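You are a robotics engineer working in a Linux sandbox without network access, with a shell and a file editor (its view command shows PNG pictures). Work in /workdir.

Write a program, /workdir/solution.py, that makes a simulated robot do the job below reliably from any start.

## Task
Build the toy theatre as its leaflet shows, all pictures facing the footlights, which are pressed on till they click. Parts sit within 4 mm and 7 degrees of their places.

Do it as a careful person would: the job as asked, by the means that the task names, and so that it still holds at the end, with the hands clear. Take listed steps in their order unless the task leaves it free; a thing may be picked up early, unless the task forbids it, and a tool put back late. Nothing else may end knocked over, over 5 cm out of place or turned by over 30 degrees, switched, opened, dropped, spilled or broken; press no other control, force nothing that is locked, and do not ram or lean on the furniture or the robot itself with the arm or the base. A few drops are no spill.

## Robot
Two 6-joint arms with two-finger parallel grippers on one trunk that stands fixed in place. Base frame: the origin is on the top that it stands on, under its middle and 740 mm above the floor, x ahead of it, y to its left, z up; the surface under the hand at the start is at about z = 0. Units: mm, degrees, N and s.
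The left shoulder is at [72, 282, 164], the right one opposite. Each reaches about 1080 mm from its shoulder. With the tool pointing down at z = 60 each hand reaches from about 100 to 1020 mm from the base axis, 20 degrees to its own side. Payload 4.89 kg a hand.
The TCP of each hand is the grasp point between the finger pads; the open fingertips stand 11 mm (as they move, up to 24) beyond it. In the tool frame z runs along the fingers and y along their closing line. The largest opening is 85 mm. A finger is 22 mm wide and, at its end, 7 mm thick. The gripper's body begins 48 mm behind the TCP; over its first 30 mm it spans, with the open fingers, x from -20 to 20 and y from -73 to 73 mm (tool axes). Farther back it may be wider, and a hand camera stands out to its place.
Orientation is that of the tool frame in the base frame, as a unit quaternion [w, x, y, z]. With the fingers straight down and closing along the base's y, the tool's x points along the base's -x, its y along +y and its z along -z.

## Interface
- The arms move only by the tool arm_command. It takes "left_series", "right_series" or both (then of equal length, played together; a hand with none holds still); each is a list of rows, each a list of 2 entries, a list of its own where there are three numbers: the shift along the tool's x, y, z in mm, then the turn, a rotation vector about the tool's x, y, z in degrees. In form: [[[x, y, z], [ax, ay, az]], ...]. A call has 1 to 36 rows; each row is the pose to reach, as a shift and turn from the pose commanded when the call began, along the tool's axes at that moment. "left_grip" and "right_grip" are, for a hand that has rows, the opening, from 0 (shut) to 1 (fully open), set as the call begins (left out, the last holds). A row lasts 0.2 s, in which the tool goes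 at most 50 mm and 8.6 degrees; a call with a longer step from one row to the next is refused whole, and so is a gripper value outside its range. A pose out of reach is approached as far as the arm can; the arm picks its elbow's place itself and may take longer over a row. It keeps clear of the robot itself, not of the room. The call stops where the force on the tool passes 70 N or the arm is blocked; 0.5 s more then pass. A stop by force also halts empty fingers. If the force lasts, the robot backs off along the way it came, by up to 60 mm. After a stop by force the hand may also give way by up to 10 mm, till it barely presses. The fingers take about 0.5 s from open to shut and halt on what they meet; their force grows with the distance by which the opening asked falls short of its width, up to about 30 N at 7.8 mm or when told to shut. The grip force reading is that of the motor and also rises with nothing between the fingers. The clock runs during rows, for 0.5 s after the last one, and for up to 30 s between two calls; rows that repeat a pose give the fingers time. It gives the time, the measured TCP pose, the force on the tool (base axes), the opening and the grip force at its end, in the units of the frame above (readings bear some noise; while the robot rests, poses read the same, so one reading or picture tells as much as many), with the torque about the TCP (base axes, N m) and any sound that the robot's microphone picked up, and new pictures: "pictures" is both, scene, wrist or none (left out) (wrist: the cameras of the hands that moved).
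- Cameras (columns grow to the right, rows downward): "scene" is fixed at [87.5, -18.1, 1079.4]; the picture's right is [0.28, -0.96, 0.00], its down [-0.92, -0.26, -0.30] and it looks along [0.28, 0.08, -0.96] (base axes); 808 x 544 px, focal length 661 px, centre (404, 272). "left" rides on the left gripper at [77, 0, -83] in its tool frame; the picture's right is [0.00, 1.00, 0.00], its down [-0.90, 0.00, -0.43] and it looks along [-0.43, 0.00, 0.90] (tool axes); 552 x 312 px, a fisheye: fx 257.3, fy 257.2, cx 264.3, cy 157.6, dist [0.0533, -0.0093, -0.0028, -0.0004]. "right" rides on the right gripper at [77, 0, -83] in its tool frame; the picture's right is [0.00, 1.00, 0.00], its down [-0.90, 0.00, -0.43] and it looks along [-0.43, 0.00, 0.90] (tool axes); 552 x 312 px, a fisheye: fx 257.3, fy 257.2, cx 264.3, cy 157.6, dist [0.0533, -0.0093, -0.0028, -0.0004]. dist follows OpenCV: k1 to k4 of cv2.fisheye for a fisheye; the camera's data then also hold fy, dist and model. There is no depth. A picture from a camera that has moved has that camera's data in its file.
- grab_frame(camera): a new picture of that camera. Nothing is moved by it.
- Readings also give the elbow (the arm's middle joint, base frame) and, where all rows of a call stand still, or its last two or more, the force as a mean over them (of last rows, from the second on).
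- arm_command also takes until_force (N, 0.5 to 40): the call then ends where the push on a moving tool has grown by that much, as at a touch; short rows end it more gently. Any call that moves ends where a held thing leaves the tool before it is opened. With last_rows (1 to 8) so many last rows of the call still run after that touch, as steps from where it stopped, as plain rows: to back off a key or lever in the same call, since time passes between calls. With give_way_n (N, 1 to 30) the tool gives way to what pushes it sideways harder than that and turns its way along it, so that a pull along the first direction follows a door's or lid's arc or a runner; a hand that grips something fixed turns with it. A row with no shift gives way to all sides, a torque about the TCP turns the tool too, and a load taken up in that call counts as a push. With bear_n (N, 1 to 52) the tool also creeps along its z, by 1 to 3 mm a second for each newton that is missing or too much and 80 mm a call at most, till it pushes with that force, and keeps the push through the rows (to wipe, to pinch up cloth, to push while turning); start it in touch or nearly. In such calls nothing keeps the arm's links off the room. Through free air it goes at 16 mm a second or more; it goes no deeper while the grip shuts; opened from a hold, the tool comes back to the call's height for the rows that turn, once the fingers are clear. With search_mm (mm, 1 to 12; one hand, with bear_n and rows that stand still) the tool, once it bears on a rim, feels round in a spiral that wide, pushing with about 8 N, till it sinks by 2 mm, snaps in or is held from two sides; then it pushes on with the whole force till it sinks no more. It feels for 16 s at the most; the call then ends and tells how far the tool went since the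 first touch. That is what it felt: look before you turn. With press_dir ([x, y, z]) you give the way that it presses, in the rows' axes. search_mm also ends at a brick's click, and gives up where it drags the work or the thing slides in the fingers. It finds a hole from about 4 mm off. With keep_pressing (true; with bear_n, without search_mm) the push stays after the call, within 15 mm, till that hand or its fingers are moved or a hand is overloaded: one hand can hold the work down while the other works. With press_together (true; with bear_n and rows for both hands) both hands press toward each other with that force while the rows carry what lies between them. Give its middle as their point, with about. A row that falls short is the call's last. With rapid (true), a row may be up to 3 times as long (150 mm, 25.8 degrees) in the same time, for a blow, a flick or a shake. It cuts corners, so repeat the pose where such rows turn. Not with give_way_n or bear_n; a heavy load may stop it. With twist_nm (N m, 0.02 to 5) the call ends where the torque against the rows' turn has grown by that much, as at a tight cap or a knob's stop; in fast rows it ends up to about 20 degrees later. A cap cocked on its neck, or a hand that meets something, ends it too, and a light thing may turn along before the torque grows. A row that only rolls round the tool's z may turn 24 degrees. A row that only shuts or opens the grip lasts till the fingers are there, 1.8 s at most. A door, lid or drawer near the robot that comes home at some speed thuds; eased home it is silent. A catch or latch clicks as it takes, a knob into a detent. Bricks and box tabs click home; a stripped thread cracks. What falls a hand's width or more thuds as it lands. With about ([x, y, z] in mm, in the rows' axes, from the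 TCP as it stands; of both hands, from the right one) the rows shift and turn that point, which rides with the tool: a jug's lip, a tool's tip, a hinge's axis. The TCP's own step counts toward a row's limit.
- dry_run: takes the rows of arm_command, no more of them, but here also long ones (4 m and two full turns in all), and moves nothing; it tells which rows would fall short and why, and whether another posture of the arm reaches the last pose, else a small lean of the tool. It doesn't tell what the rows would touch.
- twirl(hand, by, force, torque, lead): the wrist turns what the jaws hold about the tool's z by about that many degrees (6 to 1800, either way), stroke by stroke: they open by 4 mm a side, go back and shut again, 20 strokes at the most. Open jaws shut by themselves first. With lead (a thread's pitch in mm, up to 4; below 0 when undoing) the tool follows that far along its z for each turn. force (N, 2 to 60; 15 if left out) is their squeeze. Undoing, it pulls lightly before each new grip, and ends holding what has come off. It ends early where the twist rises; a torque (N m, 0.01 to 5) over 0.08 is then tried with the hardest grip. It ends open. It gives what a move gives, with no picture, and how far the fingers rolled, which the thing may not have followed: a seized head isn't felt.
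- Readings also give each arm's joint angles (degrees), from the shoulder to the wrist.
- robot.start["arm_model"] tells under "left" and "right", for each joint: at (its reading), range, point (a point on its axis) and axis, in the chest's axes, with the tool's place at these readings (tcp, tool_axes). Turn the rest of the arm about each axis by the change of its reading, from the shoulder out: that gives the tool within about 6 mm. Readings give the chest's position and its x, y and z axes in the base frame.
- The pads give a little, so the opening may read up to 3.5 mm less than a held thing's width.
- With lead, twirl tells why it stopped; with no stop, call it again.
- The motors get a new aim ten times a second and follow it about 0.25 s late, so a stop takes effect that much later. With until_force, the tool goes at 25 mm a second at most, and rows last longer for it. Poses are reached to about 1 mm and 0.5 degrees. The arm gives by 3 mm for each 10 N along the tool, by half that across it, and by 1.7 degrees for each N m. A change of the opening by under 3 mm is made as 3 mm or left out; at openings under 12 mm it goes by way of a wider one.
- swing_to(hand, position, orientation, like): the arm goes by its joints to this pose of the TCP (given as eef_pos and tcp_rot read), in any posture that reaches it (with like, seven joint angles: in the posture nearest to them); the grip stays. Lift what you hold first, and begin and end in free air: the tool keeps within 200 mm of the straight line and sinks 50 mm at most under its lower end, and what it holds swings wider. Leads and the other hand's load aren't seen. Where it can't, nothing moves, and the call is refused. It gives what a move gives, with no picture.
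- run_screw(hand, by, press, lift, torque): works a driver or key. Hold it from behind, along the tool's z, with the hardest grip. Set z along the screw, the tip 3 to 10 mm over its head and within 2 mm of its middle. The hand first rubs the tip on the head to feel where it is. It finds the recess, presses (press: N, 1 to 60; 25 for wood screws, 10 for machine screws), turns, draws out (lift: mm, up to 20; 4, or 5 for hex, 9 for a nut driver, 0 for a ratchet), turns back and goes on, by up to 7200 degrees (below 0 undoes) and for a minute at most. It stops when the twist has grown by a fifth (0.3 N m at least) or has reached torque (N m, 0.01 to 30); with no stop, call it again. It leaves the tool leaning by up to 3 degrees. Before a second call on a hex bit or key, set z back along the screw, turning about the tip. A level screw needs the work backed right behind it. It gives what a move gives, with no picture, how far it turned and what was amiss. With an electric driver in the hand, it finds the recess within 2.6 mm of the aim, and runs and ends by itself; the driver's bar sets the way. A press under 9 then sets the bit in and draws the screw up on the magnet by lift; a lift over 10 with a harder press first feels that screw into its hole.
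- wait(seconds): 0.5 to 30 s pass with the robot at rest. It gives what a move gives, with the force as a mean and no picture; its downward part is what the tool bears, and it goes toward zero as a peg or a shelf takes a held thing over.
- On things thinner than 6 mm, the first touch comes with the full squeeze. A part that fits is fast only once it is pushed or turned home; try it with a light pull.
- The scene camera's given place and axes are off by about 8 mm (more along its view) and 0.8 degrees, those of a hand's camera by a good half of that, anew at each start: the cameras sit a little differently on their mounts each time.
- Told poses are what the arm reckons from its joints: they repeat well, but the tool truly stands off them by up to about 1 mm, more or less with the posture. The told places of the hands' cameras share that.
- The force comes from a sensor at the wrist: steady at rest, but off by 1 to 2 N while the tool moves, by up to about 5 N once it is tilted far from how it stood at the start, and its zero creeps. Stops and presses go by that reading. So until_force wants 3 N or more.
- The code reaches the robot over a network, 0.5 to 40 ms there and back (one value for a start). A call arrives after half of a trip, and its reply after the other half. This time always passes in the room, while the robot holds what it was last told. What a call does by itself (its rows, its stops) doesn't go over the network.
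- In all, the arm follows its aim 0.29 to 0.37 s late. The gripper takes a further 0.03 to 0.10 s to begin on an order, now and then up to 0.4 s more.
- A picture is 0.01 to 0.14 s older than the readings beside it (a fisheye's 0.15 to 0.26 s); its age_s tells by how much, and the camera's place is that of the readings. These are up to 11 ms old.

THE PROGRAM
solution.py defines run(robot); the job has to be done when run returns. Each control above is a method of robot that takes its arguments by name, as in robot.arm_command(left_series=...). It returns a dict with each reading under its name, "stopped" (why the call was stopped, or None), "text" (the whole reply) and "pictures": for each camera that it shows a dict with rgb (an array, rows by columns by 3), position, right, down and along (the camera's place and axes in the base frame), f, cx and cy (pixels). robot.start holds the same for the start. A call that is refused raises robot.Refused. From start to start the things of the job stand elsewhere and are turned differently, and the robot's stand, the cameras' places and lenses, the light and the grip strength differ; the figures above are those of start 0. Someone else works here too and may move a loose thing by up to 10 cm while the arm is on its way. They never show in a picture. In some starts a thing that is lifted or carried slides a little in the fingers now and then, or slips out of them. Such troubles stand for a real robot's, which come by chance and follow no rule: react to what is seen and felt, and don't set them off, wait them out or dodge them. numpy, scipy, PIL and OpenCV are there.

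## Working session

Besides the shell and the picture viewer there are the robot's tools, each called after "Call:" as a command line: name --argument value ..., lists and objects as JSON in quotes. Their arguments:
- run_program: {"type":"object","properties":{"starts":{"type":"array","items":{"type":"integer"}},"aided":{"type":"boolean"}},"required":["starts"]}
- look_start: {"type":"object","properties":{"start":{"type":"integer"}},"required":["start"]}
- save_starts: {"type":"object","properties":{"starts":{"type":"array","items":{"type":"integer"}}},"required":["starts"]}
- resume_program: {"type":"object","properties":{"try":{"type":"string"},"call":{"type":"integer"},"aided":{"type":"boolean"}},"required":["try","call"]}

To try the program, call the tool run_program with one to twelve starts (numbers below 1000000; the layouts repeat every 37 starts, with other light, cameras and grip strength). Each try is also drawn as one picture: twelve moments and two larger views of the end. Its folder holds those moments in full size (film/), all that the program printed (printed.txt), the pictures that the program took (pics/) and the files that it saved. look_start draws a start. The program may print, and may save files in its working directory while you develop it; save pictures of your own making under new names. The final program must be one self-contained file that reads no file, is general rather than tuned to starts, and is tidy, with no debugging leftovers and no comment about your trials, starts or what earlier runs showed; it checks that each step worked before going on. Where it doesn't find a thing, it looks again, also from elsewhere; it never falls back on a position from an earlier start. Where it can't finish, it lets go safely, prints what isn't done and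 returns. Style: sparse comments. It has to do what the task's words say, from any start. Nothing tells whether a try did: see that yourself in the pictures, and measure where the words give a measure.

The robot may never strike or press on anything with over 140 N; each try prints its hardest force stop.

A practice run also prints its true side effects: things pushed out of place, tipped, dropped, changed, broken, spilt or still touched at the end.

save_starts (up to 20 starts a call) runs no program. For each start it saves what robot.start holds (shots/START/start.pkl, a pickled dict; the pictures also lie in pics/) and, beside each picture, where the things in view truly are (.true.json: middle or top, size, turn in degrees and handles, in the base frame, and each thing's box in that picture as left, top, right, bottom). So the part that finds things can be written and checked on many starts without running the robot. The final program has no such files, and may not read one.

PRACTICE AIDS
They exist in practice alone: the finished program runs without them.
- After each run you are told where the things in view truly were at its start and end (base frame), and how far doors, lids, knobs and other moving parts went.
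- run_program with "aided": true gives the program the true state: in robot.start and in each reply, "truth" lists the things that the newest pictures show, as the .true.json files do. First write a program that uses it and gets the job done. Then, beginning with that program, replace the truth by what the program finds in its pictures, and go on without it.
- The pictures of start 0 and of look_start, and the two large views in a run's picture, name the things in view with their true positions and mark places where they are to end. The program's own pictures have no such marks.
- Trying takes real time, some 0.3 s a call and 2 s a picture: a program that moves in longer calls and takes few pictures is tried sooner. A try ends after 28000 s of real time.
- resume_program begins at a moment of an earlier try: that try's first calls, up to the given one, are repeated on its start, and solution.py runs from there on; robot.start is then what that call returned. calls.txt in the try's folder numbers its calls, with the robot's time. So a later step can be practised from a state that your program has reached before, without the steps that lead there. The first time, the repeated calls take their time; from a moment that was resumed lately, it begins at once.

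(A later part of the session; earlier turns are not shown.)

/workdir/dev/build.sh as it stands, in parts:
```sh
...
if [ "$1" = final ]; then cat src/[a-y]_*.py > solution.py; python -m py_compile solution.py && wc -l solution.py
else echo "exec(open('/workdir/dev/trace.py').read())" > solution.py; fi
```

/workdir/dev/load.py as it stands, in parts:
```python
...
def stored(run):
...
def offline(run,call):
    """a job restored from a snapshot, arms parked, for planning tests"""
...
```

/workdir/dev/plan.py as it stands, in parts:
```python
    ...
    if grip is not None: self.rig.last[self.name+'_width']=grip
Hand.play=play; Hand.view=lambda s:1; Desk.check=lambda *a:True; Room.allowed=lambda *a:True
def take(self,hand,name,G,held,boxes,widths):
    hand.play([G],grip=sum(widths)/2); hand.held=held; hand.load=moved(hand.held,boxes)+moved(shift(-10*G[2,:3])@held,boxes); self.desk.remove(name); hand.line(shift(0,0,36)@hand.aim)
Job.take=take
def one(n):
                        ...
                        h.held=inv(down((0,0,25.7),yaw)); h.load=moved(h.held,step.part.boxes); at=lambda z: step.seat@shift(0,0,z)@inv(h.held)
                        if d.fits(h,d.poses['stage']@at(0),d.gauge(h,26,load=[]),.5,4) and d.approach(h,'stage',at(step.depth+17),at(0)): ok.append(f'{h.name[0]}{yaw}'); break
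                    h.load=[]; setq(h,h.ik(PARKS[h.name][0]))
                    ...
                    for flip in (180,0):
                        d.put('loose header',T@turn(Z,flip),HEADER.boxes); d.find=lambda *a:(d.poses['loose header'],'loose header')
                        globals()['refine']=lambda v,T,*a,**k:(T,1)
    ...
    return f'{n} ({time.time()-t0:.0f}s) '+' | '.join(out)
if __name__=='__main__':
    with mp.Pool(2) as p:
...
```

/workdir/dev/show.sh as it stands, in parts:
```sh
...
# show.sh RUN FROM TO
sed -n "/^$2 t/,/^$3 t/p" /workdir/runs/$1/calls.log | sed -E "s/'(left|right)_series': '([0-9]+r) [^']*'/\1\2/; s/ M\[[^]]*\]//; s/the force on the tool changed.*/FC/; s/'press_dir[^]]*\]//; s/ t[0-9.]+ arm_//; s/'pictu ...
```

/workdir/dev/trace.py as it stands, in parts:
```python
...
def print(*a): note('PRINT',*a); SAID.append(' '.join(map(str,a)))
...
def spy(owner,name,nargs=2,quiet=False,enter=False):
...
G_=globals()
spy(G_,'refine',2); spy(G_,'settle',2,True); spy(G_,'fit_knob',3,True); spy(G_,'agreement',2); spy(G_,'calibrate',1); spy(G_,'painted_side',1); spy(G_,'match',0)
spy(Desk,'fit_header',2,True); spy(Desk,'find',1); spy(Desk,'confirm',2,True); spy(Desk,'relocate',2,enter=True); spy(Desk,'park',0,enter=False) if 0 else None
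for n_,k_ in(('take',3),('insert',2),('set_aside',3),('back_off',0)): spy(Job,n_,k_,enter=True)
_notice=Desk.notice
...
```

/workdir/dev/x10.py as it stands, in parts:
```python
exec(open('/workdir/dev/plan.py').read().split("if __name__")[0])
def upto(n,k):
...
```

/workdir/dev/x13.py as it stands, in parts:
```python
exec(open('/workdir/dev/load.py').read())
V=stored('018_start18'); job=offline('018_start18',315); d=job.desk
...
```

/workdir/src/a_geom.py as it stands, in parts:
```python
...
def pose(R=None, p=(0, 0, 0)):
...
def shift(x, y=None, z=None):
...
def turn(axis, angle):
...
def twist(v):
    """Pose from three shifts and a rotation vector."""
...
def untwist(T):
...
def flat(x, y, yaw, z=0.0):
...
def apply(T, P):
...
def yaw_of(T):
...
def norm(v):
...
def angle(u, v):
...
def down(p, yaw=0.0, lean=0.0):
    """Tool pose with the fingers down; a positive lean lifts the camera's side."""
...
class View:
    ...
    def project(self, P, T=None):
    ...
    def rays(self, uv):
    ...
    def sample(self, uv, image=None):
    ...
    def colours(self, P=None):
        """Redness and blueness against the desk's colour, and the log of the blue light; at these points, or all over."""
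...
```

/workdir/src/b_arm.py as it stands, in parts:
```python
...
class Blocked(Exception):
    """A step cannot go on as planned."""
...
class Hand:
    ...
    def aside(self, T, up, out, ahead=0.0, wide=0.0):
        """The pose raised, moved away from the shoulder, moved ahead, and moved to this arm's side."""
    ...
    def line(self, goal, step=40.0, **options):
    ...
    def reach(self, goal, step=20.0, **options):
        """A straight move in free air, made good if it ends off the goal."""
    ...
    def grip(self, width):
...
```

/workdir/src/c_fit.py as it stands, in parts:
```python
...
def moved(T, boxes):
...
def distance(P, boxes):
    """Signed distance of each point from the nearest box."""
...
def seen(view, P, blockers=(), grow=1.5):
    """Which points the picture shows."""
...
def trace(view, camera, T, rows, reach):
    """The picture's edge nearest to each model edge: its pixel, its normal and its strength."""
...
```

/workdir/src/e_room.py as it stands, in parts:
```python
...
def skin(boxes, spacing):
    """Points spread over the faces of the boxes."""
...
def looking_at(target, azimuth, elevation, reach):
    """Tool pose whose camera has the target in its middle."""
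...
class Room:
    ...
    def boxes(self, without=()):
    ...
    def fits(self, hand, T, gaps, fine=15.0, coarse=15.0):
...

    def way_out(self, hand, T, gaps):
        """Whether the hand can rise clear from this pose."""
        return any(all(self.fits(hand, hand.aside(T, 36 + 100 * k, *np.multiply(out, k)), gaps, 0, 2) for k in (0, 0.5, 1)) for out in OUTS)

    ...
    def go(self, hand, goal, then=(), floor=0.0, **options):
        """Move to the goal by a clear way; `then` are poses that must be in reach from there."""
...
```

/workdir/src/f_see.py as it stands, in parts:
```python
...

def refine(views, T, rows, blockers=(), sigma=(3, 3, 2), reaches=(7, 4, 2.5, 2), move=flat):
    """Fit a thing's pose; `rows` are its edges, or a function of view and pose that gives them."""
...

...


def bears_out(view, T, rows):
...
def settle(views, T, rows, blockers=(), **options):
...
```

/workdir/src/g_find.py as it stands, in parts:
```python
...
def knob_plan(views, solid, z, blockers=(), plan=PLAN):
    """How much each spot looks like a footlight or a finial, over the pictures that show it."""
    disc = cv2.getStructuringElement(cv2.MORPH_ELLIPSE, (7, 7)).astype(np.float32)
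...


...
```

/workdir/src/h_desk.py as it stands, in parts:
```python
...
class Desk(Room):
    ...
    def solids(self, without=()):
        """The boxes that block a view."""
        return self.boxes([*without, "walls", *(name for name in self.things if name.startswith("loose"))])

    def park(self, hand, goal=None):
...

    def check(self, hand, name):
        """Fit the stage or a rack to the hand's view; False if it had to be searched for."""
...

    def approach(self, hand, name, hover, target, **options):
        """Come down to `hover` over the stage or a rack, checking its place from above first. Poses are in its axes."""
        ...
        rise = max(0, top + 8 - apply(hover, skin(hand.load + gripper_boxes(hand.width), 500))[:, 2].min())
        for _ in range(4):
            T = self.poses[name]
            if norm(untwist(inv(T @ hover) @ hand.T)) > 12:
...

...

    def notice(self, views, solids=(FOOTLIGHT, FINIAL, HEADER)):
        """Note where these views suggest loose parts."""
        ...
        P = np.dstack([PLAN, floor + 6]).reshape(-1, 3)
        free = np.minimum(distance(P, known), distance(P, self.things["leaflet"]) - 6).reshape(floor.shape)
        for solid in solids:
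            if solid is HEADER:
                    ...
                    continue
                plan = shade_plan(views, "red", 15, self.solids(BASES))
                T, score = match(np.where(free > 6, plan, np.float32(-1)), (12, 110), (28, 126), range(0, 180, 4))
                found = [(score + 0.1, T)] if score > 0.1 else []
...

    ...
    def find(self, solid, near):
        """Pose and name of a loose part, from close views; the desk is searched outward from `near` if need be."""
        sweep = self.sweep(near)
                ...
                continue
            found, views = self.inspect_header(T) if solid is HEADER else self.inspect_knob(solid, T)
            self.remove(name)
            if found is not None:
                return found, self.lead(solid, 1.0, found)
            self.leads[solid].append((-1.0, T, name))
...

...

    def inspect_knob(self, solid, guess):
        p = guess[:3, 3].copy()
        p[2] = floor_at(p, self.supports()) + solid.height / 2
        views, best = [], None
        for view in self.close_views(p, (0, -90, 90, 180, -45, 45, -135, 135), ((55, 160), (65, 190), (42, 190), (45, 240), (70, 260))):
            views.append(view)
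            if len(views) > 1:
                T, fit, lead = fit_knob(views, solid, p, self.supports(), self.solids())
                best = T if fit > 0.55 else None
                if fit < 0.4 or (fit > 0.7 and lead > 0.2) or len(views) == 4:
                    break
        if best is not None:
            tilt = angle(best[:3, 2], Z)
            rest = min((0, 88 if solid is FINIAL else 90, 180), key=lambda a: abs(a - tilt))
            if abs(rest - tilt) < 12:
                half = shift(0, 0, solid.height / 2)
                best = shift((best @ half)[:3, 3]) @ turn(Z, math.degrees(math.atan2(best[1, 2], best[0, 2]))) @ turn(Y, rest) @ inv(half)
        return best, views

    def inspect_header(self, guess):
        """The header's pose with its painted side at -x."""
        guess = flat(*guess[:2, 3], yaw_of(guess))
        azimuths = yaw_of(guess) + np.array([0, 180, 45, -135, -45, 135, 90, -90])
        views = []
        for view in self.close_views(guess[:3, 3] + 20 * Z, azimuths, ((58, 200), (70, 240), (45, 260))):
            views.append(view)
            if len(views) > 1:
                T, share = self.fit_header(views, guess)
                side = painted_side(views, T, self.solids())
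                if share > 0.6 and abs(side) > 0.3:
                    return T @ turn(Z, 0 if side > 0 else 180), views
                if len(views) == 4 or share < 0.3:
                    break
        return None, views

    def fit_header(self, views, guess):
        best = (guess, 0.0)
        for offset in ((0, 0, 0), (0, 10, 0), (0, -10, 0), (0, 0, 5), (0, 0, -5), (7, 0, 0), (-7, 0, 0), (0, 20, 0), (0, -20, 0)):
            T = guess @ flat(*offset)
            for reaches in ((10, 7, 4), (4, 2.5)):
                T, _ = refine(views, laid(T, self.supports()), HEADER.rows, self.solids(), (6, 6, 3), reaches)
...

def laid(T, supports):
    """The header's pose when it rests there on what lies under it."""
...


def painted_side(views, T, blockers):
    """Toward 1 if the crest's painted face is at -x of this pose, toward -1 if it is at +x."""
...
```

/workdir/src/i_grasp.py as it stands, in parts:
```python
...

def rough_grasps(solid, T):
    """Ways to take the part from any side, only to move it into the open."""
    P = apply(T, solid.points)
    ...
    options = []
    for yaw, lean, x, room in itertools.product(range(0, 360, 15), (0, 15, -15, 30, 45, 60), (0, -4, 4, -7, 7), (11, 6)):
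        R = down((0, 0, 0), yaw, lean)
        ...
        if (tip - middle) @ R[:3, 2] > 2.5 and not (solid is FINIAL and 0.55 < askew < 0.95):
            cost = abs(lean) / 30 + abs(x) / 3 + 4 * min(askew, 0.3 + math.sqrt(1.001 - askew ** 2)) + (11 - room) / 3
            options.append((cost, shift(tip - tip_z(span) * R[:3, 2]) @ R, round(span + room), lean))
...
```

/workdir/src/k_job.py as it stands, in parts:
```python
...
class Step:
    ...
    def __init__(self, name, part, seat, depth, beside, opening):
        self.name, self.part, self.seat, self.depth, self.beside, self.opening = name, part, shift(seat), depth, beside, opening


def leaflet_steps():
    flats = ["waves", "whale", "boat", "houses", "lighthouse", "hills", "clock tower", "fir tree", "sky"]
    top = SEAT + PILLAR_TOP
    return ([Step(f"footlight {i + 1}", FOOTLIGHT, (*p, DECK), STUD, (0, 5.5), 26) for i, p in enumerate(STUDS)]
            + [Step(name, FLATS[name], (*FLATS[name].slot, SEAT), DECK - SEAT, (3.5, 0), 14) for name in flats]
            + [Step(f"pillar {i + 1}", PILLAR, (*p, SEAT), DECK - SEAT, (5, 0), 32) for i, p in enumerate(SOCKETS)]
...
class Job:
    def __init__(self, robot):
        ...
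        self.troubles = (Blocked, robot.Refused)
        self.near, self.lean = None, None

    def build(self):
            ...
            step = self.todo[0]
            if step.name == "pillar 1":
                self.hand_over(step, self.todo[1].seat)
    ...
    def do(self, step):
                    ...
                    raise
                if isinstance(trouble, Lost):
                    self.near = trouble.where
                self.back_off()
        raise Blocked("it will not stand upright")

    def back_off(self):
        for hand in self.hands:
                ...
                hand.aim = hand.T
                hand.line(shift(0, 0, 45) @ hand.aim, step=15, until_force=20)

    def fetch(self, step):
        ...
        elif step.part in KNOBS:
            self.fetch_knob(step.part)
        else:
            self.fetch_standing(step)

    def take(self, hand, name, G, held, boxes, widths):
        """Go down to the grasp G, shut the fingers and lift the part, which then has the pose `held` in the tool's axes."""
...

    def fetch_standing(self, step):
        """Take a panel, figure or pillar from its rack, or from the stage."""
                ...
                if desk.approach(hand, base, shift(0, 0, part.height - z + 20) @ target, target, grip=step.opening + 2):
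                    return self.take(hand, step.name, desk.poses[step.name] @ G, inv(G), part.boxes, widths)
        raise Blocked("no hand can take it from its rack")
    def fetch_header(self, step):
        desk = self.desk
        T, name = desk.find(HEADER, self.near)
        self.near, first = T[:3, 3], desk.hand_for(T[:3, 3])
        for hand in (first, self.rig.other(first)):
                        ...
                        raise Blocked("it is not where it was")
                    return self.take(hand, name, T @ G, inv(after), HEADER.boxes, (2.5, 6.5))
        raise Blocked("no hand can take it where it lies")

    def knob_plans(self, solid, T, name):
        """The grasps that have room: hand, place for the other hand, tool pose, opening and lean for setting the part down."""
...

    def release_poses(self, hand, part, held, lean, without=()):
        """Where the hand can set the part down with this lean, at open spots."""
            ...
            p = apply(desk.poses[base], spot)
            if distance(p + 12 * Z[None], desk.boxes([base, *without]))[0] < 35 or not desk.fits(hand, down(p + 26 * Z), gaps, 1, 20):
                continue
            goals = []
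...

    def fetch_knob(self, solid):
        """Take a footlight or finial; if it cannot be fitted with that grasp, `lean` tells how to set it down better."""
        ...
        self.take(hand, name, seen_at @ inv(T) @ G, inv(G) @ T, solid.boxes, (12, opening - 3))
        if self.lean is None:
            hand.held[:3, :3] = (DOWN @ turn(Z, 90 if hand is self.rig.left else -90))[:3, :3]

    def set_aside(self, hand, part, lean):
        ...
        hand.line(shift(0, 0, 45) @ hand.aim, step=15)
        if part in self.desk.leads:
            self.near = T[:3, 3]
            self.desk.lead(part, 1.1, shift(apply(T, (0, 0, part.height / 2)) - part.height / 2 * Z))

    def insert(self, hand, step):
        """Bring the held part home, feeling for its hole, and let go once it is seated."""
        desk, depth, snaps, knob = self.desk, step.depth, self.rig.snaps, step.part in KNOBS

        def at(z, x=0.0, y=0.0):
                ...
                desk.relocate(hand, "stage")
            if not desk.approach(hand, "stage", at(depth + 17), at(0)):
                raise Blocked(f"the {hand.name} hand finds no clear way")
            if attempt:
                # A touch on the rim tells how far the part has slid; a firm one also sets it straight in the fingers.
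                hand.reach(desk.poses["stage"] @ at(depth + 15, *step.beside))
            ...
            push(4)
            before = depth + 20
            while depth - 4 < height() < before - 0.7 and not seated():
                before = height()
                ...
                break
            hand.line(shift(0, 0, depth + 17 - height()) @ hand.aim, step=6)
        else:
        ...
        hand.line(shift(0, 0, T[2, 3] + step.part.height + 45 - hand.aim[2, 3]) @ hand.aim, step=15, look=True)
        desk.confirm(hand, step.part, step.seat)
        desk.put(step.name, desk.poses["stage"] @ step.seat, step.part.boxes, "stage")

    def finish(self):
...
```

View /workdir/tmp/a.png

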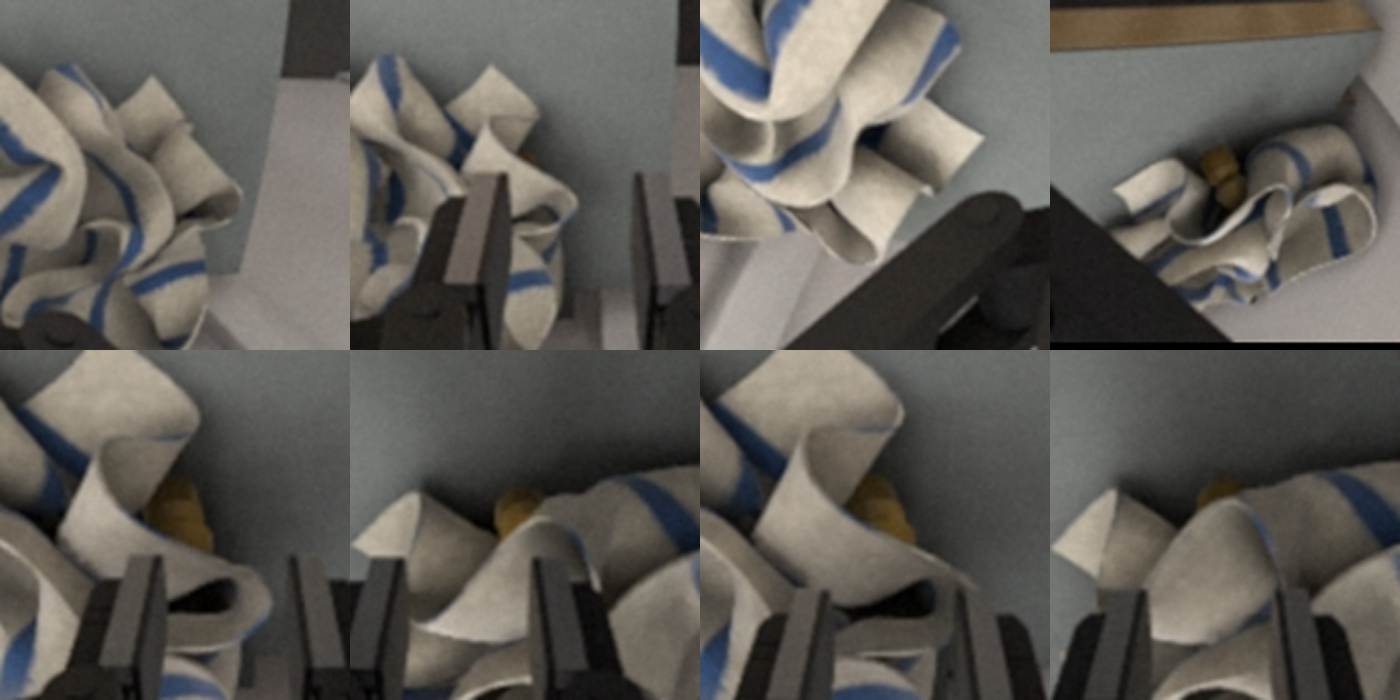

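```bash
cd /workdir && python - <<'EOF'
p='src/h_desk.py'; s=open(p).read()
s=s.replace('''        """The boxes that block a view."""
        return self.boxes([*without, "walls", *(name for name in self.things if name.startswith("loose"))])
''','''        """The boxes that block a view, sunk a little so that they leave what lies on them in sight."""
        return moved(shift(0, 0, -2.5), self.boxes([*without, "walls", *(name for name in self.things if name.startswith("loose"))]))
''')
open(p,'w').write(s)
p='src/g_find.py'; s=open(p).read()
s+='''

def coverage(views, solid, T, blockers):
    """How much of the part's silhouette shows its colour, and how much of a ring around that."""
    shares = []
    for view in views:
        middle = apply(T, (0, 0, solid.height / 2))
        scale = view.f[0] / norm(middle - view.T[:3, 3])
        n = int(30 * scale)
        corner = view.project(middle) - n
        uv = corner + np.stack(np.meshgrid(*[np.arange(2 * n + 1)] * 2), -1)
        outside = ndimage.distance_transform_edt(silhouette(view, solid, T, corner, 2 * n + 1) < 0.3) / scale
        P = view.T[:3, 3] + view.rays(uv) * (view.f[0] / scale - 10)
        shown = seen(view, P.reshape(-1, 3), blockers).reshape(outside.shape)
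        white = (stencil(view, solid).sample(uv)[..., 0] - 100) / 60
        shares.append([white[k].sum() / max(k.sum(), 30) for k in (shown & (outside == 0), shown & (outside > 2.5) & (outside < 10))])
    return np.mean(shares, 0)
'''
open(p,'w').write(s)
EOF
cat > dev/x14.py <<'EOF'
exec(open('/workdir/dev/load.py').read())
import re,multiprocessing as mp
def one(d):
    run=d.split('/')[-1]; out=[]
    try: V=stored(run)
    except Exception: return out
    n=0; snap=None
    for l in open(d+'/calls.log'):
        m=re.match(r'(\d+) t',l)
        if m: n=int(m[1])
        if l.startswith('# SNAP'): snap=int(l.split()[-1])
        m=re.match(r'# fit_knob 2v (\w+) \[([^]]*)\]',l)
        if m:
            solid=FINIAL if m[1]=='finial' else FOOTLIGHT; p=np.array(m[2].split(),float); views=[V[k] for k in sorted(V) if k<=n][-2:]
            dk=offline(run,snap).desk
            for name in BASES: dk.put(name,views[-1].poses[name])
            T,fit,lead=fit_knob(views,solid,p,dk.supports(),dk.solids()); c=coverage(views,solid,T,dk.solids())
            out.append((m[1],run,n,apply(T,(0,0,solid.height/2)).round(),round(angle(T[:3,2],Z)),float(l.split()[-2]),round(fit,2),round(lead,2),*c.round(2)))
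    return out
if __name__=='__main__':
    with mp.Pool(2) as p: R=sum(p.map(one,sorted(glob.glob('/workdir/runs/01[348]_start*'))),[])
    pickle.dump(R,open('/workdir/tmp/knobs.pkl','wb'))
    for kind in ('footlight','finial'):
        good=np.array([r[5:] for r in R if r[0]==kind and r[6]>.72]); print(kind,len(good),'old,fit,lead,cover,spill pct0/5/50/95/100'); print(np.percentile(good,[0,5,50,95,100],axis=0).round(2))
        for r in R:
            if r[0]==kind and r[6]<=.72: print(' ',r[1][1:],*r[2:])
EOF
OMP_NUM_THREADS=1 python dev/x14.py
```

```text
footlight 99 old,fit,lead,cover,spill pct0/5/50/95/100
[[0.73 0.73 0.21 0.63 0.  ]
 [0.8  0.8  0.25 0.86 0.  ]
 [0.88 0.88 0.33 0.93 0.  ]
 [0.94 0.94 0.43 0.98 0.04]
 [0.95 0.95 0.48 0.99 0.18]]
  13_start21 40 [619. 549.   8.] 92 0.37 0.37 0.09 0.99 0.46
  14_start9 29 [168. 313.   9.] 139 0.08 0.08 0.03 0.0 0.0
  18_start26 67 [440. -10.  29.] 180 0.19 0.19 0.03 0.03 0.03
  18_start26 69 [260. -86.  29.] 138 0.21 0.21 0.0 0.04 0.04
  18_start26 71 [430.  90.  29.] 180 0.17 0.17 0.01 0.03 0.02
  18_start31 40 [293. 479.  17.] 93 0.49 0.51 0.11 0.75 0.02
finial 49 old,fit,lead,cover,spill pct0/5/50/95/100
[[0.74 0.75 0.33 0.77 0.  ]
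 [0.79 0.8  0.38 0.8  0.  ]
 [0.87 0.87 0.62 0.89 0.  ]
 [0.94 0.94 0.75 0.93 0.16]
 [0.95 0.95 0.76 0.94 0.17]]
  14_start17 280 [ 386. -381.   39.] 1 0.31 0.22 0.05 0.12 0.0
  14_start17 284 [500. 347.  17.] 91 0.43 0.38 0.12 0.08 0.01
  14_start17 294 [649. 463.  16.] 2 0.36 0.36 0.02 0.35 0.0
  14_start17 296 [652. 464.   8.] 89 0.36 0.36 0.02 0.17 0.0
  14_start17 298 [558. 585.   9.] 91 0.28 0.28 0.04 0.04 0.01
  14_start17 300 [354. 358.  25.] 1 0.23 0.21 0.01 0.03 0.01
  14_start17 302 [404. 348.  17.] 87 0.2 0.27 0.02 0.04 0.01
  14_start17 308 [490. 348.  17.] 88 0.32 0.29 0.02 0.09 0.02
  14_start17 310 [434. 588.   8.] 91 0.28 0.28 0.01 0.01 0.0
  14_start17 312 [496. 349.  17.] 86 0.28 0.26 0.03 0.07 0.02
  14_start17 319 [309. 350.  17.] 86 0.24 0.24 0.05 0.03 0.01
  14_start17 324 [ 385. -376.   39.] 3 0.36 0.32 0.07 0.14 0.0
  14_start17 327 [ 458. -383.   39.] 1 0.31 0.29 0.04 0.06 0.0
  14_start17 330 [ 455. -392.   31.] 86 0.33 0.34 0.05 0.05 0.0
  14_start17 332 [ 515. -454.    8.] 87 0.27 0.27 0.07 0.36 0.34
  14_start17 334 [ 528. -477.    8.] 88 0.42 0.42 0.02 1.0 0.74
  14_start17 341 [ 423. -599.    8.] 86 0.49 0.49 0.02 0.99 0.69
  14_start17 343 [ 561. -471.    9.] 93 0.5 0.5 0.01 1.0 0.57
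  14_start17 348 [ 589. -485.    8.] 89 0.48 0.48 0.03 0.99 0.5
  14_start17 350 [ 467. -384.   17.] 88 0.37 0.46 0.16 0.05 0.0
  18_start4 304 [400. 382.  31.] 90 0.5 0.5 0.1 0.89 0.01
  18_start4 322 [402. 383.  32.] 92 0.66 0.61 0.06 0.93 0.13
  18_start4 328 [398. 373.  31.] 86 0.5 0.5 0.04 0.9 0.29
  18_start4 333 [202. 460.  16.] 0 0.06 0.06 0.01 0.0 0.0
  18_start4 335 [174. 482.  15.] 0 0.07 0.07 0.01 0.0 0.0
  18_start4 341 [401. 383.  31.] 92 0.69 0.7 0.11 0.93 0.17
  18_start4 350 [402. 384.  31.] 92 0.63 0.64 0.05 0.92 0.17
  18_start4 359 [401. 383.  31.] 92 0.64 0.64 0.09 0.93 0.16
  18_start4 368 [401. 383.  32.] 91 0.62 0.63 0.06 0.92 0.17
  18_start4 377 [394. 377.  32.] 84 0.47 0.45 0.01 0.94 0.24
  18_start4 386 [402. 383.  31.] 92 0.64 0.66 0.08 0.92 0.17
  18_start7 331 [196. 453.   8.] 86 0.3 0.3 0.01 0.25 0.04
  18_start7 354 [172. 324.  16.] 0 0.05 0.05 0.01 0.0 0.0
```

```bash
cd /workdir && cat > dev/x15.py <<'EOF'
exec(open('/workdir/dev/load.py').read())
import re,multiprocessing as mp,collections
def one(d):
    run=d.split('/')[-1]; out=[]; V=stored(run); n=0
    for l in open(d+'/calls.log'):
        m=re.match(r'(\d+) t',l)
        if m: n=int(m[1])
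        if l.startswith('# SNAP'): snap=int(l.split()[-1]); name=l[7:].split(' at ')[0]
        if l.startswith('# confirm'):
            job=offline(run,snap); dk=job.desk; v=V[n]; step=job.todo[0]; dk.remove(name)
            if step.name=='pillar 1' and 'pillar 1' in v.poses: continue
            dk.put('stage',v.poses['stage']); dk.put(name,v.poses['stage']@step.seat,step.part.boxes,'stage')
            rows=dk.marks(v,'stage'); T,_=refine([v],dk.poses['stage'],rows,reaches=(5,3,2,2)); b=bears_out(v,T,rows); mv=norm((T-dk.poses['stage'])[:2,3]); dk.put('stage',T)
            S=dk.poses[name]; F,share=refine([v],S,step.part.rows,dk.solids([name]),(1,1,.5,1,1,.5),(4,2.5,2),lambda *x:twist(x))
            out.append((step.part.name,run[9:],b,mv,share,np.abs(apply(F,skin(step.part.boxes,500))-apply(S,skin(step.part.boxes,500))).max()))
    return out
if __name__=='__main__':
    with mp.Pool(2) as p: R=sum(p.map(one,sorted(glob.glob('/workdir/runs/018_start*'))),[])
    for k in dict.fromkeys(r[0] for r in R):
        A=np.array([r[2:] for r in R if r[0]==k]); print(k,'bear min %.2f move max %.1f'%(A[:,0].min(),A[:,1].max()),'share',np.sort(A[:,2])[:5].round(2),'off',np.sort(A[:,3])[-3:].round(1))
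    print([(r[1],*np.round(r[2:],2).tolist()) for r in R if r[0]=='header'])
EOF
OMP_NUM_THREADS=1 python dev/x15.py
```

```text
footlight bear min 0.86 move max 2.2 share [1. 1. 1. 1. 1.] off [0.6 0.6 0.9]
waves bear min 0.96 move max 1.5 share [1. 1. 1. 1. 1.] off [0.7 0.7 0.7]
whale bear min 0.95 move max 1.2 share [0.51 0.72 0.82 0.94 0.95] off [1.  1.5 2.4]
boat bear min 0.97 move max 1.2 share [0.69 0.79 0.87 1.   1.  ] off [1.8 2.  2. ]
houses bear min 0.94 move max 1.9 share [0.73 0.93 0.99 0.99 1.  ] off [1.  1.2 4. ]
lighthouse bear min 0.95 move max 1.6 share [0.57 0.6  0.65 1.   1.  ] off [1.2 2.1 2.1]
hills bear min 0.92 move max 2.1 share [0.84 0.91 0.94 0.99 0.99] off [1.2 1.3 3.2]
clock tower bear min 0.86 move max 1.0 share [0.37 0.4  0.46 0.53 0.63] off [3.6 4.1 4.2]
fir tree bear min 0.92 move max 0.7 share [0.97 1.   1.   1.   1.  ] off [2.6 2.7 2.9]
sky bear min 0.99 move max 1.0 share [0.78 0.94 0.94 0.96 0.97] off [1.4 2.3 3.1]
pillar bear min 0.57 move max 1.2 share [0.31 0.89 0.93 0.93 0.94] off [0.8 0.9 1.4]
header bear min 0.32 move max 1.1 share [0.3  0.88 0.9  0.92 0.98] off [1.9 2.9 4. ]
finial bear min 0.50 move max 1.0 share [0.88 0.96 0.96 0.98 0.98] off [0.9 0.9 1.1]
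[('0', 0.94, 0.36, 0.99, 2.93), ('15', 0.89, 1.14, 0.9, 0.43), ('18', 1.0, 0.25, 0.99, 0.27), ('26', 0.32, 0.31, 0.3, 4.0), ('31', 0.91, 0.83, 0.92, 0.92), ('4', 0.84, 0.77, 0.88, 1.9), ('7', 0.73, 0.67, 0.98, 1.19)]
```

```bash
cd /workdir && python - <<'EOF'
def sub(p,*pairs):
    s=open(p).read()
    for a,b in pairs:
        assert s.count(a)==1,(p,a,s.count(a))
        s=s.replace(a,b)
    open(p,'w').write(s)
def between(p,a,b):
    s=open(p).read(); i=s.index(a); return s[i:s.index(b,i)]
p='src/e_room.py'
sub(p,('''    def way_out(self, hand, T, gaps):
        """Whether the hand can rise clear from this pose."""
        return any(all(self.fits(hand, hand.aside(T, 36 + 100 * k,''','''    def way_out(self, hand, T, lift, gaps):
        """Whether the hand can rise clear, once it has been lifted from this pose."""
        return any(all(self.fits(hand, hand.aside(T, lift + 100 * k,'''))
p='src/g_find.py'
sub(p,('''    """How much of the part's silhouette shows its colour, and how much of a ring around that."""''','''    """For each view, how much of the part's silhouette shows its colour, and how much of a ring around that."""'''),
 ("    return np.mean(shares, 0)\n","    return np.array(shares).T\n"))
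p='src/h_desk.py'
sub(p,(between(p,'    def check(self, hand, name):','    def approach('),'''    def refit(self, view, name):
        """Fit the stage or a rack to the view; returns how well that bears out."""
        rows = self.marks(view, name)
        T, _ = refine([view], self.poses[name], rows, reaches=(5, 3, 2, 2))
        self.put(name, T)
        return bears_out(view, T, rows)

'''),
(between(p,'        for _ in range(4):\n            T = self.poses[name]','    def notice('),'''        for least in (0.5, 0.25, 0.25, 0.25):
            T, placed = self.poses[name], True
            if norm(untwist(inv(T @ hover) @ hand.T)) > 12:
                goals = [shift(x, 0, k * rise) @ T @ hover for x, k in ((40, 1), (0, 1), (0, 0.6), (0, 0))[name != "stage":]]
                if not any(self.go(hand, goal, then=[T @ target], floor=goal[2, 3], look=True, **options) for goal in goals):
                    return False
                placed = self.refit(hand.view(), name) > least
                if placed:
                    hand.line(shift(0, 0, hand.aim[2, 3] - hover[2, 3]) @ self.poses[name] @ hover, step=20)
            if placed:
                if hand.line(self.poses[name] @ hover, step=5, until_force=10, look=True):
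                    raise Blocked("the hand meets something on its way")
                if self.refit(hand.view(), name) > least:
                    return True
            self.relocate(hand, name)
        raise Blocked(f"the place of the {name} stays unclear")

    def confirm(self, hand, name, part):
        """Whether the part just fitted shows in its place, in the hand's view or else from another side."""
        self.refit(hand.view(), "stage")
        others = self.close_views(apply(self.poses[name], (0, 0, part.height / 2)), (0, 45, -45, 90, -90, 180), ((55, 200), (70, 260)))
        return any(refine([view], self.poses[name], part.rows, self.solids([name]), (1, 1, 0.5, 1, 1, 0.5), (4, 2.5, 2), any_way)[1] > 0.55
                   for view in itertools.chain([hand.view()], itertools.islice(others, 2)))

    def relocate(self, hand, name):
        """Find the stage or a rack anew near its last place."""
        shade, z, half, _, _ = BASES[name]
        old, views = self.poses[name], []
        hand.line(shift(0, 0, max(0, 270 - hand.aim[2, 3])) @ hand.aim)
        for azimuth in (0, 40, -40, 90, -90):
            view = self.look(hand, looking_at(old[:3, 3], azimuth, 78, 400))
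            if view:
                views.append(view)
                plan = shade_plan(views, shade, z)
                for other in set(RACK_BOXES) - {name}:
                    plan = blank(plan, self.poses[other], (140, 160))
                for guess in (match(plan, half, np.add(half, 15), yaw_of(old) + np.arange(-45, 46, 3))[0], old):
                    self.put(name, guess)
                    self.put(name, settle([view], guess, self.marks(view, name))[0])
                    if self.refit(view, name) > 0.5:
                        return
                self.put(name, old)
        raise Blocked(f"the {name} cannot be found again")

'''),
('''        free = np.minimum(distance(P, known), distance(P, self.things["leaflet"]) - 6).reshape(floor.shape)
''','''        free = np.minimum(distance(P, known), distance(P, self.things["leaflet"]) - 6).reshape(floor.shape)
'''),
('''                plan = shade_plan(views, "red", 15, self.solids(BASES))
''','''                plan = blank(shade_plan(views, "red", 15, self.solids(BASES)), self.poses["stage"], (106, 120))
'''),
('''        """Pose and name of a loose part, from close views; the desk is searched outward from `near` if need be."""''',
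 '''        """Pose and name of a loose part, and whether it is in plain sight; the desk is searched outward from `near` if need be."""'''),
('''            found, views = self.inspect_header(T) if solid is HEADER else self.inspect_knob(solid, T)
''','''            found, plain, views = self.inspect_header(T) if solid is HEADER else self.inspect_knob(solid, T)
'''),
("return found, self.lead(solid, 1.0, found)","return found, self.lead(solid, 1.0, found), plain"),
(between(p,'    def inspect_knob(','def painted_side'),'''    def inspect_knob(self, solid, guess):
        """The pose of a footlight or finial there, or None; one that is partly hidden is taken to be upright."""
        p, half = guess[:3, 3].copy(), shift(0, 0, solid.height / 2)
        p[2] = floor_at(p, self.supports()) + solid.height / 2
        views = []
        for view in self.close_views(p, (0, -90, 90, 180, -45, 45, -135, 135), ((55, 160), (65, 190), (42, 190), (45, 240), (70, 260))):
            views.append(view)
            if len(views) > 1:
                T, fit, lead = fit_knob(views, solid, p, self.supports(), self.solids())
                cover, spill = coverage(views, solid, T, self.solids())
                if cover.max() < 0.2 or spill.mean() > 0.32:
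                    return None, False, views
                if (fit > 0.7 and lead > 0.2) or len(views) == 4:
                    break
                p[:2] = (T @ half)[:2, 3]
        if len(views) > 1 and fit > 0.42 and cover.mean() > 0.6:
            tilt = angle(T[:3, 2], Z)
            rest = min((0, 88 if solid is FINIAL else 90, 180), key=lambda a: abs(a - tilt))
            if abs(rest - tilt) < 12:
                T = shift((T @ half)[:3, 3]) @ turn(Z, math.degrees(math.atan2(T[1, 2], T[0, 2]))) @ turn(Y, rest) @ inv(half)
            return T, True, views
        if len(views) > 1 and np.sort(cover)[-2:].mean() > 0.25 and spill.mean() < 0.06:
            return shift(*(T @ half)[:2, 3], p[2]) @ inv(half), False, views
        return None, False, views

    def inspect_header(self, guess):
        """The header's pose with its painted side at -x, or None."""
        azimuths = yaw_of(guess) + np.array([0, 180, 45, -135, -45, 135, 90, -90])
        views = []
        for view in self.close_views(guess[:3, 3] + 20 * Z, azimuths, ((58, 200), (70, 240), (45, 260))):
            views.append(view)
            if len(views) > 1:
                T, share = self.fit_header(views, guess)
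                side = painted_side(views, T, self.solids())
                ends = apply(T, [(x, y, BEAM) for x in (-7, 7) for y in (-106, -88, 88, 106)])
                red = np.concatenate([SHADES["red"](*v.colours(ends))[seen(v, ends, self.solids())] for v in views])
                if share > 0.6 and abs(side) > 0.3 and red.sum() > 0.6 * len(red):
                    return T @ turn(Z, 0 if side > 0 else 180), True, views
                if len(views) == 4 or share < 0.3:
                    break
        return None, False, views

    def fit_header(self, views, guess):
        best, solids = (guess, 0.0), self.solids()
        rest = (lambda T: T) if guess[2, 3] > 100 else (lambda T: laid(T, self.supports()))
        for offset in ((0, 0, 0), (0, 10, 0), (0, -10, 0), (0, 0, 5), (0, 0, -5), (7, 0, 0), (-7, 0, 0), (0, 20, 0), (0, -20, 0),
                       *itertools.product((-7, 7), (0,), (-4, 4))):
            T = guess @ flat(*offset)
            for reaches in ((10, 7, 4), (4, 2.5)):
                T, _ = refine(views, rest(T), HEADER.rows, solids, (6, 6, 3), reaches)
            best = max(best, refine(views, rest(T), HEADER.rows, solids, (2, 2, 1, 1, 1, 1), (3, 2, 2), any_way), key=lambda fit: fit[1])
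            if best[1] > 0.8:
                break
        return best


'''+between(p,'def laid(','def painted_side')),
)
p='src/f_see.py'
sub(p,('def refine(views','''def any_way(*x):
    return twist(x)


def refine(views'''))
p='src/i_grasp.py'
sub(p,('''def rough_grasps(solid, T):
    """Ways to take the part from any side, only to move it into the open."""''','''def rough_grasps(solid, T, rooms=(11, 6)):
    """Ways to take the part from any side, only to move it into the open; the fingers open by `rooms` more than it needs."""'''),
("(0, -4, 4, -7, 7), (11, 6)):","(0, -4, 4, -7, 7), rooms):"),
("+ (11 - room) / 3","- room / 3"))

p='src/k_job.py'
sub(p,
('''        self.name, self.part, self.seat, self.depth, self.beside, self.opening = name, part, shift(seat), depth, beside, opening
''','''        self.name, self.part, self.seat, self.depth, self.beside, self.opening = name, part, shift(seat), depth, beside, opening
        self.slide = 10 if part in KNOBS else 30
        self.lift = self.slide + 23

    def load(self, G, held):
        """The part's boxes in the axes of the tool at G, with room for it to slide down in the fingers."""
        return [b for down in (0, self.slide) for b in moved(shift(-down * G[2, :3]) @ held, self.part.boxes)]
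'''),
("        self.near, self.lean = None, None\n","        self.near, self.lean, self.litter, self.missed = None, None, [], []\n"),
('''                if isinstance(trouble, Lost):
                    self.near = trouble.where
''','''                if isinstance(trouble, Lost):
                    self.left_at(step.part, trouble.where)
'''),
('''    def back_off(self):''','''    def left_at(self, part, p):
        """Note that a part has been set down or has fallen there."""
        self.near = p
        self.litter.append(p)
        if part in KNOBS:
            self.desk.lead(part, 1.1, shift(*p[:2], floor_at(p, self.desk.supports())))

    def back_off(self):'''),
("step=15, until_force=20)","step=15, until_force=12)"),
("            self.fetch_knob(step.part)\n","            self.fetch_knob(step)\n"),
(between(p,'    def take(','    def fetch_standing('),'''    def take(self, hand, step, name, G, held, widths):
        """Go down to the grasp G, shut the fingers and lift the part, which then has the pose `held` in the tool's axes."""
        opening = hand.width
        self.missed.append(G)
        hand.reach(shift(0, 0, hand.aim[2, 3] - G[2, 3]) @ G)
        if hand.line(G, step=5, until_force=8):
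            raise Blocked("the fingers meet something on the way down")
        hand.reach(G)
        hand.grip(0)
        if not widths[0] < hand.width < widths[1]:
            hand.grip(opening)
            raise Blocked("the fingers do not close on it")
        off = untwist(inv(G) @ hand.T) * (1, 0, 1, 0, 1, 0)
        hand.held, hand.load = inv(twist(off)) @ held, step.load(G, held)
        self.desk.remove(name)
        self.missed, self.litter = [], [p for p in self.litter if norm((p - G[:3, 3])[:2]) > 30]
        hand.line(shift(0, 0, step.lift) @ hand.aim, step=9)

    def blade_grasps(self, hand, step, name, spots):
        """Grasps at these spots (y, z, roll) of the part that have room where it is and at its seat.

        Each is the tool's pose in the part's axes before and after the fingers shut, which rights a rolled part."""
        desk = self.desk
        gaps = desk.gauge(hand, step.opening + 2, [name])
        options = itertools.product(spots, (0, 12, -12, 24, -24), (-90, 90) if hand is self.rig.left else (90, -90))
        for (y, z, roll), lean, yaw in sorted(options, key=lambda o: abs(o[0][0]) / 2 + 1.5 * abs(o[0][2]) + o[1] ** 2 / 14):
            before, after = (shift(0, y, z + abs(lean) / 5) @ turn(Y, a) @ down((0, 0, 0), yaw, lean) @ shift(0, 0, -24) for a in (roll, 0))
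            ends = desk.poses[name] @ before, desk.poses["stage"] @ step.seat @ after
            if all(desk.fits(hand, G, gaps, 0, 3) for G in ends):
                loaded = desk.gauge(hand, step.opening, [name], load=step.load(after, inv(after)))
                if all(desk.way_out(hand, G, step.lift, loaded) for G in ends):
                    yield before, after

'''),
("return self.take(hand, step.name, desk.poses[step.name] @ G, inv(G), part.boxes, widths)","return self.take(hand, step, step.name, desk.poses[step.name] @ G, inv(G), widths)"),
("        T, name = desk.find(HEADER, self.near)\n","        T, name, _ = desk.find(HEADER, self.near)\n"),
("return self.take(hand, name, T @ G, inv(after), HEADER.boxes, (2.5, 6.5))","return self.take(hand, step, name, T @ G, inv(after), (2.5, 6.5))"),
(between(p,'    def knob_plans(','    def release_poses('),'''    def knob_plans(self, step, T, name, plain):
        """The grasps that have room: hand, place for the other hand, tool pose, opening and lean for setting the part down."""
        desk, solid = self.desk, step.part
        first = desk.hand_for(T[:3, 3])
        for grasps in (knob_grasps, rough_grasps) if plain else (functools.partial(rough_grasps, rooms=(26, 16)),):
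            options = [option for option in grasps(solid, T) if all(norm(untwist(inv(G) @ option[1])) > 35 for G in self.missed)]
            for hand in (first, self.rig.other(first)):
                other = self.rig.other(hand)
                for park in PARKS[other.name]:
                    gauge = functools.cache(lambda opening: desk.gauge(hand, opening + 2, [name], other=other.ik(park)))
                    plans = ((hand, park, G, opening, lean) for _, G, opening, lean in options
                             if desk.fits(hand, G, gauge(opening), 0.5, 6) and desk.way_out(hand, G, step.lift, gauge(opening))
                             and (lean is None or next(self.release_poses(hand, solid, inv(G) @ T, lean, [name]), None) is not None))
                    yield from itertools.islice(plans, 30)

'''),
('''            if distance(p + 12 * Z[None], desk.boxes([base, *without]))[0] < 35 or not desk.fits(hand, down(p + 26 * Z), gaps, 1, 20):
''','''            if (distance(p + 12 * Z[None], desk.boxes([base, *without]))[0] < 35 or not desk.fits(hand, down(p + 26 * Z), gaps, 1, 20)
                    or any(norm((p - other)[:2]) < 60 for other in self.litter)):
'''),
(between(p,'    def fetch_knob(','        if self.lean is None:\n            hand.held'),'''    def fetch_knob(self, step):
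        """Take a footlight or finial; if it cannot be fitted with that grasp, `lean` tells how to set it down better."""
        desk, solid = self.desk, step.part
        T, name, plain = desk.find(solid, self.near)
        self.near = T[:3, 3]
        for hand, park, G, opening, self.lean in self.knob_plans(step, T, name, plain):
            desk.park(self.rig.other(hand), park)
            view = desk.look(hand, shift(0, 0, 30) @ G, then=[G], grip=opening)
            if view:
                break
        else:
            self.missed = []
            raise Blocked("no hand can take it where it lies")
        seen_at = T
        if plain:
            seen_at, _ = refine([view], T, solid.rows, desk.solids(), (1, 1), (3, 2), lambda x, y: inv(T) @ shift(x, y, 0) @ T)
            if agreement([view], solid, seen_at, desk.solids()) < 0.3:
                raise Blocked("it is not where it was")
        self.take(hand, step, name, seen_at @ inv(T) @ G, inv(G) @ T, (12, opening - 3))
'''),
('''        if part in self.desk.leads:
            self.near = T[:3, 3]
            self.desk.lead(part, 1.1, shift(apply(T, (0, 0, part.height / 2)) - part.height / 2 * Z))
''','''        self.left_at(part, apply(T, (0, 0, part.height / 2)))
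'''),
("        desk, depth, snaps, knob = self.desk, step.depth, self.rig.snaps, step.part in KNOBS\n",
 "        desk, snaps, knob = self.desk, self.rig.snaps, step.part in KNOBS\n        depth, hover = step.depth, step.depth + step.slide + 5\n"),
("at(depth + 17), at(0))","at(hover), at(0))"),
(between(p,'            if attempt:\n','            push(4)\n'),'''            start = hover - 2
            if attempt or step.part is HEADER:
                # A touch on the rim tells how far the part has slid; a firm one also sets it straight in the fingers.
                hand.reach(desk.poses["stage"] @ at(start, *step.beside))
                push(3 if knob else 16)
                hand.held, start = hand.held @ shift(0, 0, depth - height()), depth + 4
                hand.line(desk.poses["stage"] @ at(start, *step.beside))
            hand.reach(desk.poses["stage"] @ at(start, *offset))
'''),
("            before = depth + 20\n","            before = hover\n"),
("hand.line(shift(0, 0, depth + 17 - height()) @ hand.aim, step=6)","hand.line(shift(0, 0, hover - height()) @ hand.aim, step=6)"),
('''        desk.confirm(hand, step.part, step.seat)
        desk.put(step.name, desk.poses["stage"] @ step.seat, step.part.boxes, "stage")
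''','''        desk.put(step.name, T, step.part.boxes, "stage")
        if not desk.confirm(hand, step.name, step.part):
            desk.remove(step.name)
            if step.part in desk.leads:
                desk.lead(step.part, 1.1, T)
            raise Blocked("it does not show in its place")
'''),
)
sub('dev/trace.py',("spy(Desk,'confirm',2,True)","spy(Desk,'confirm',2); spy(Desk,'refit',2,True); spy(G_,'coverage',2)"),("(('take',3),","(('take',4),"))
sub('dev/plan.py',("Desk.check=lambda *a:True","Desk.refit=lambda *a:1"),
 ("def take(self,hand,name,G,held,boxes,widths):","def take(self,hand,step,name,G,held,widths):"),
 ("hand.load=moved(hand.held,boxes)+moved(shift(-10*G[2,:3])@held,boxes); self.desk.remove(name); hand.line(shift(0,0,36)@hand.aim)","hand.load=step.load(G,held); self.desk.remove(name); hand.line(shift(0,0,step.lift)@hand.aim)"),
 ("d.find=lambda *a:(d.poses['loose header'],'loose header')","d.find=lambda *a:(d.poses['loose header'],'loose header',True)"))
s=open('dev/plan.py').read().replace("at(step.depth+17)","at(step.depth+step.slide+5)"); open('dev/plan.py','w').write(s)
EOF
time OMP_NUM_THREADS=1 python dev/plan.py | grep -v "s) $" | sed 's/hdr180:[^|]*| //'
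```

```text
2 (8s) hdr0:r/8
4 (10s) hdr0:r/10
5 (7s) hdr0:r/12
7 (7s) hdr0:r/12
10 (7s) hdr0:r/12
17 (8s) hdr0:r/9
18 (9s) waves:l-90/24 | relay | pillar 1:l-90/0 | hdr0:r/12 | finial 1:l-90
19 (8s) hdr0:r/12
20 (7s) hdr0:r/12
23 (8s) hdr0:r/8
24 (8s) hdr0:r/8
26 (8s) hdr0:r/12
27 (8s) hdr0:r/8
28 (7s) hdr0:r/12
29 (10s) waves:l-90/24 | relay | pillar 1:l-90/0 | hdr0:r/12
30 (7s) hdr0:r/12
36 (10s) hdr0:r/12
real	2m24.620s
user	4m42.025s
sys	0m0.222s
```

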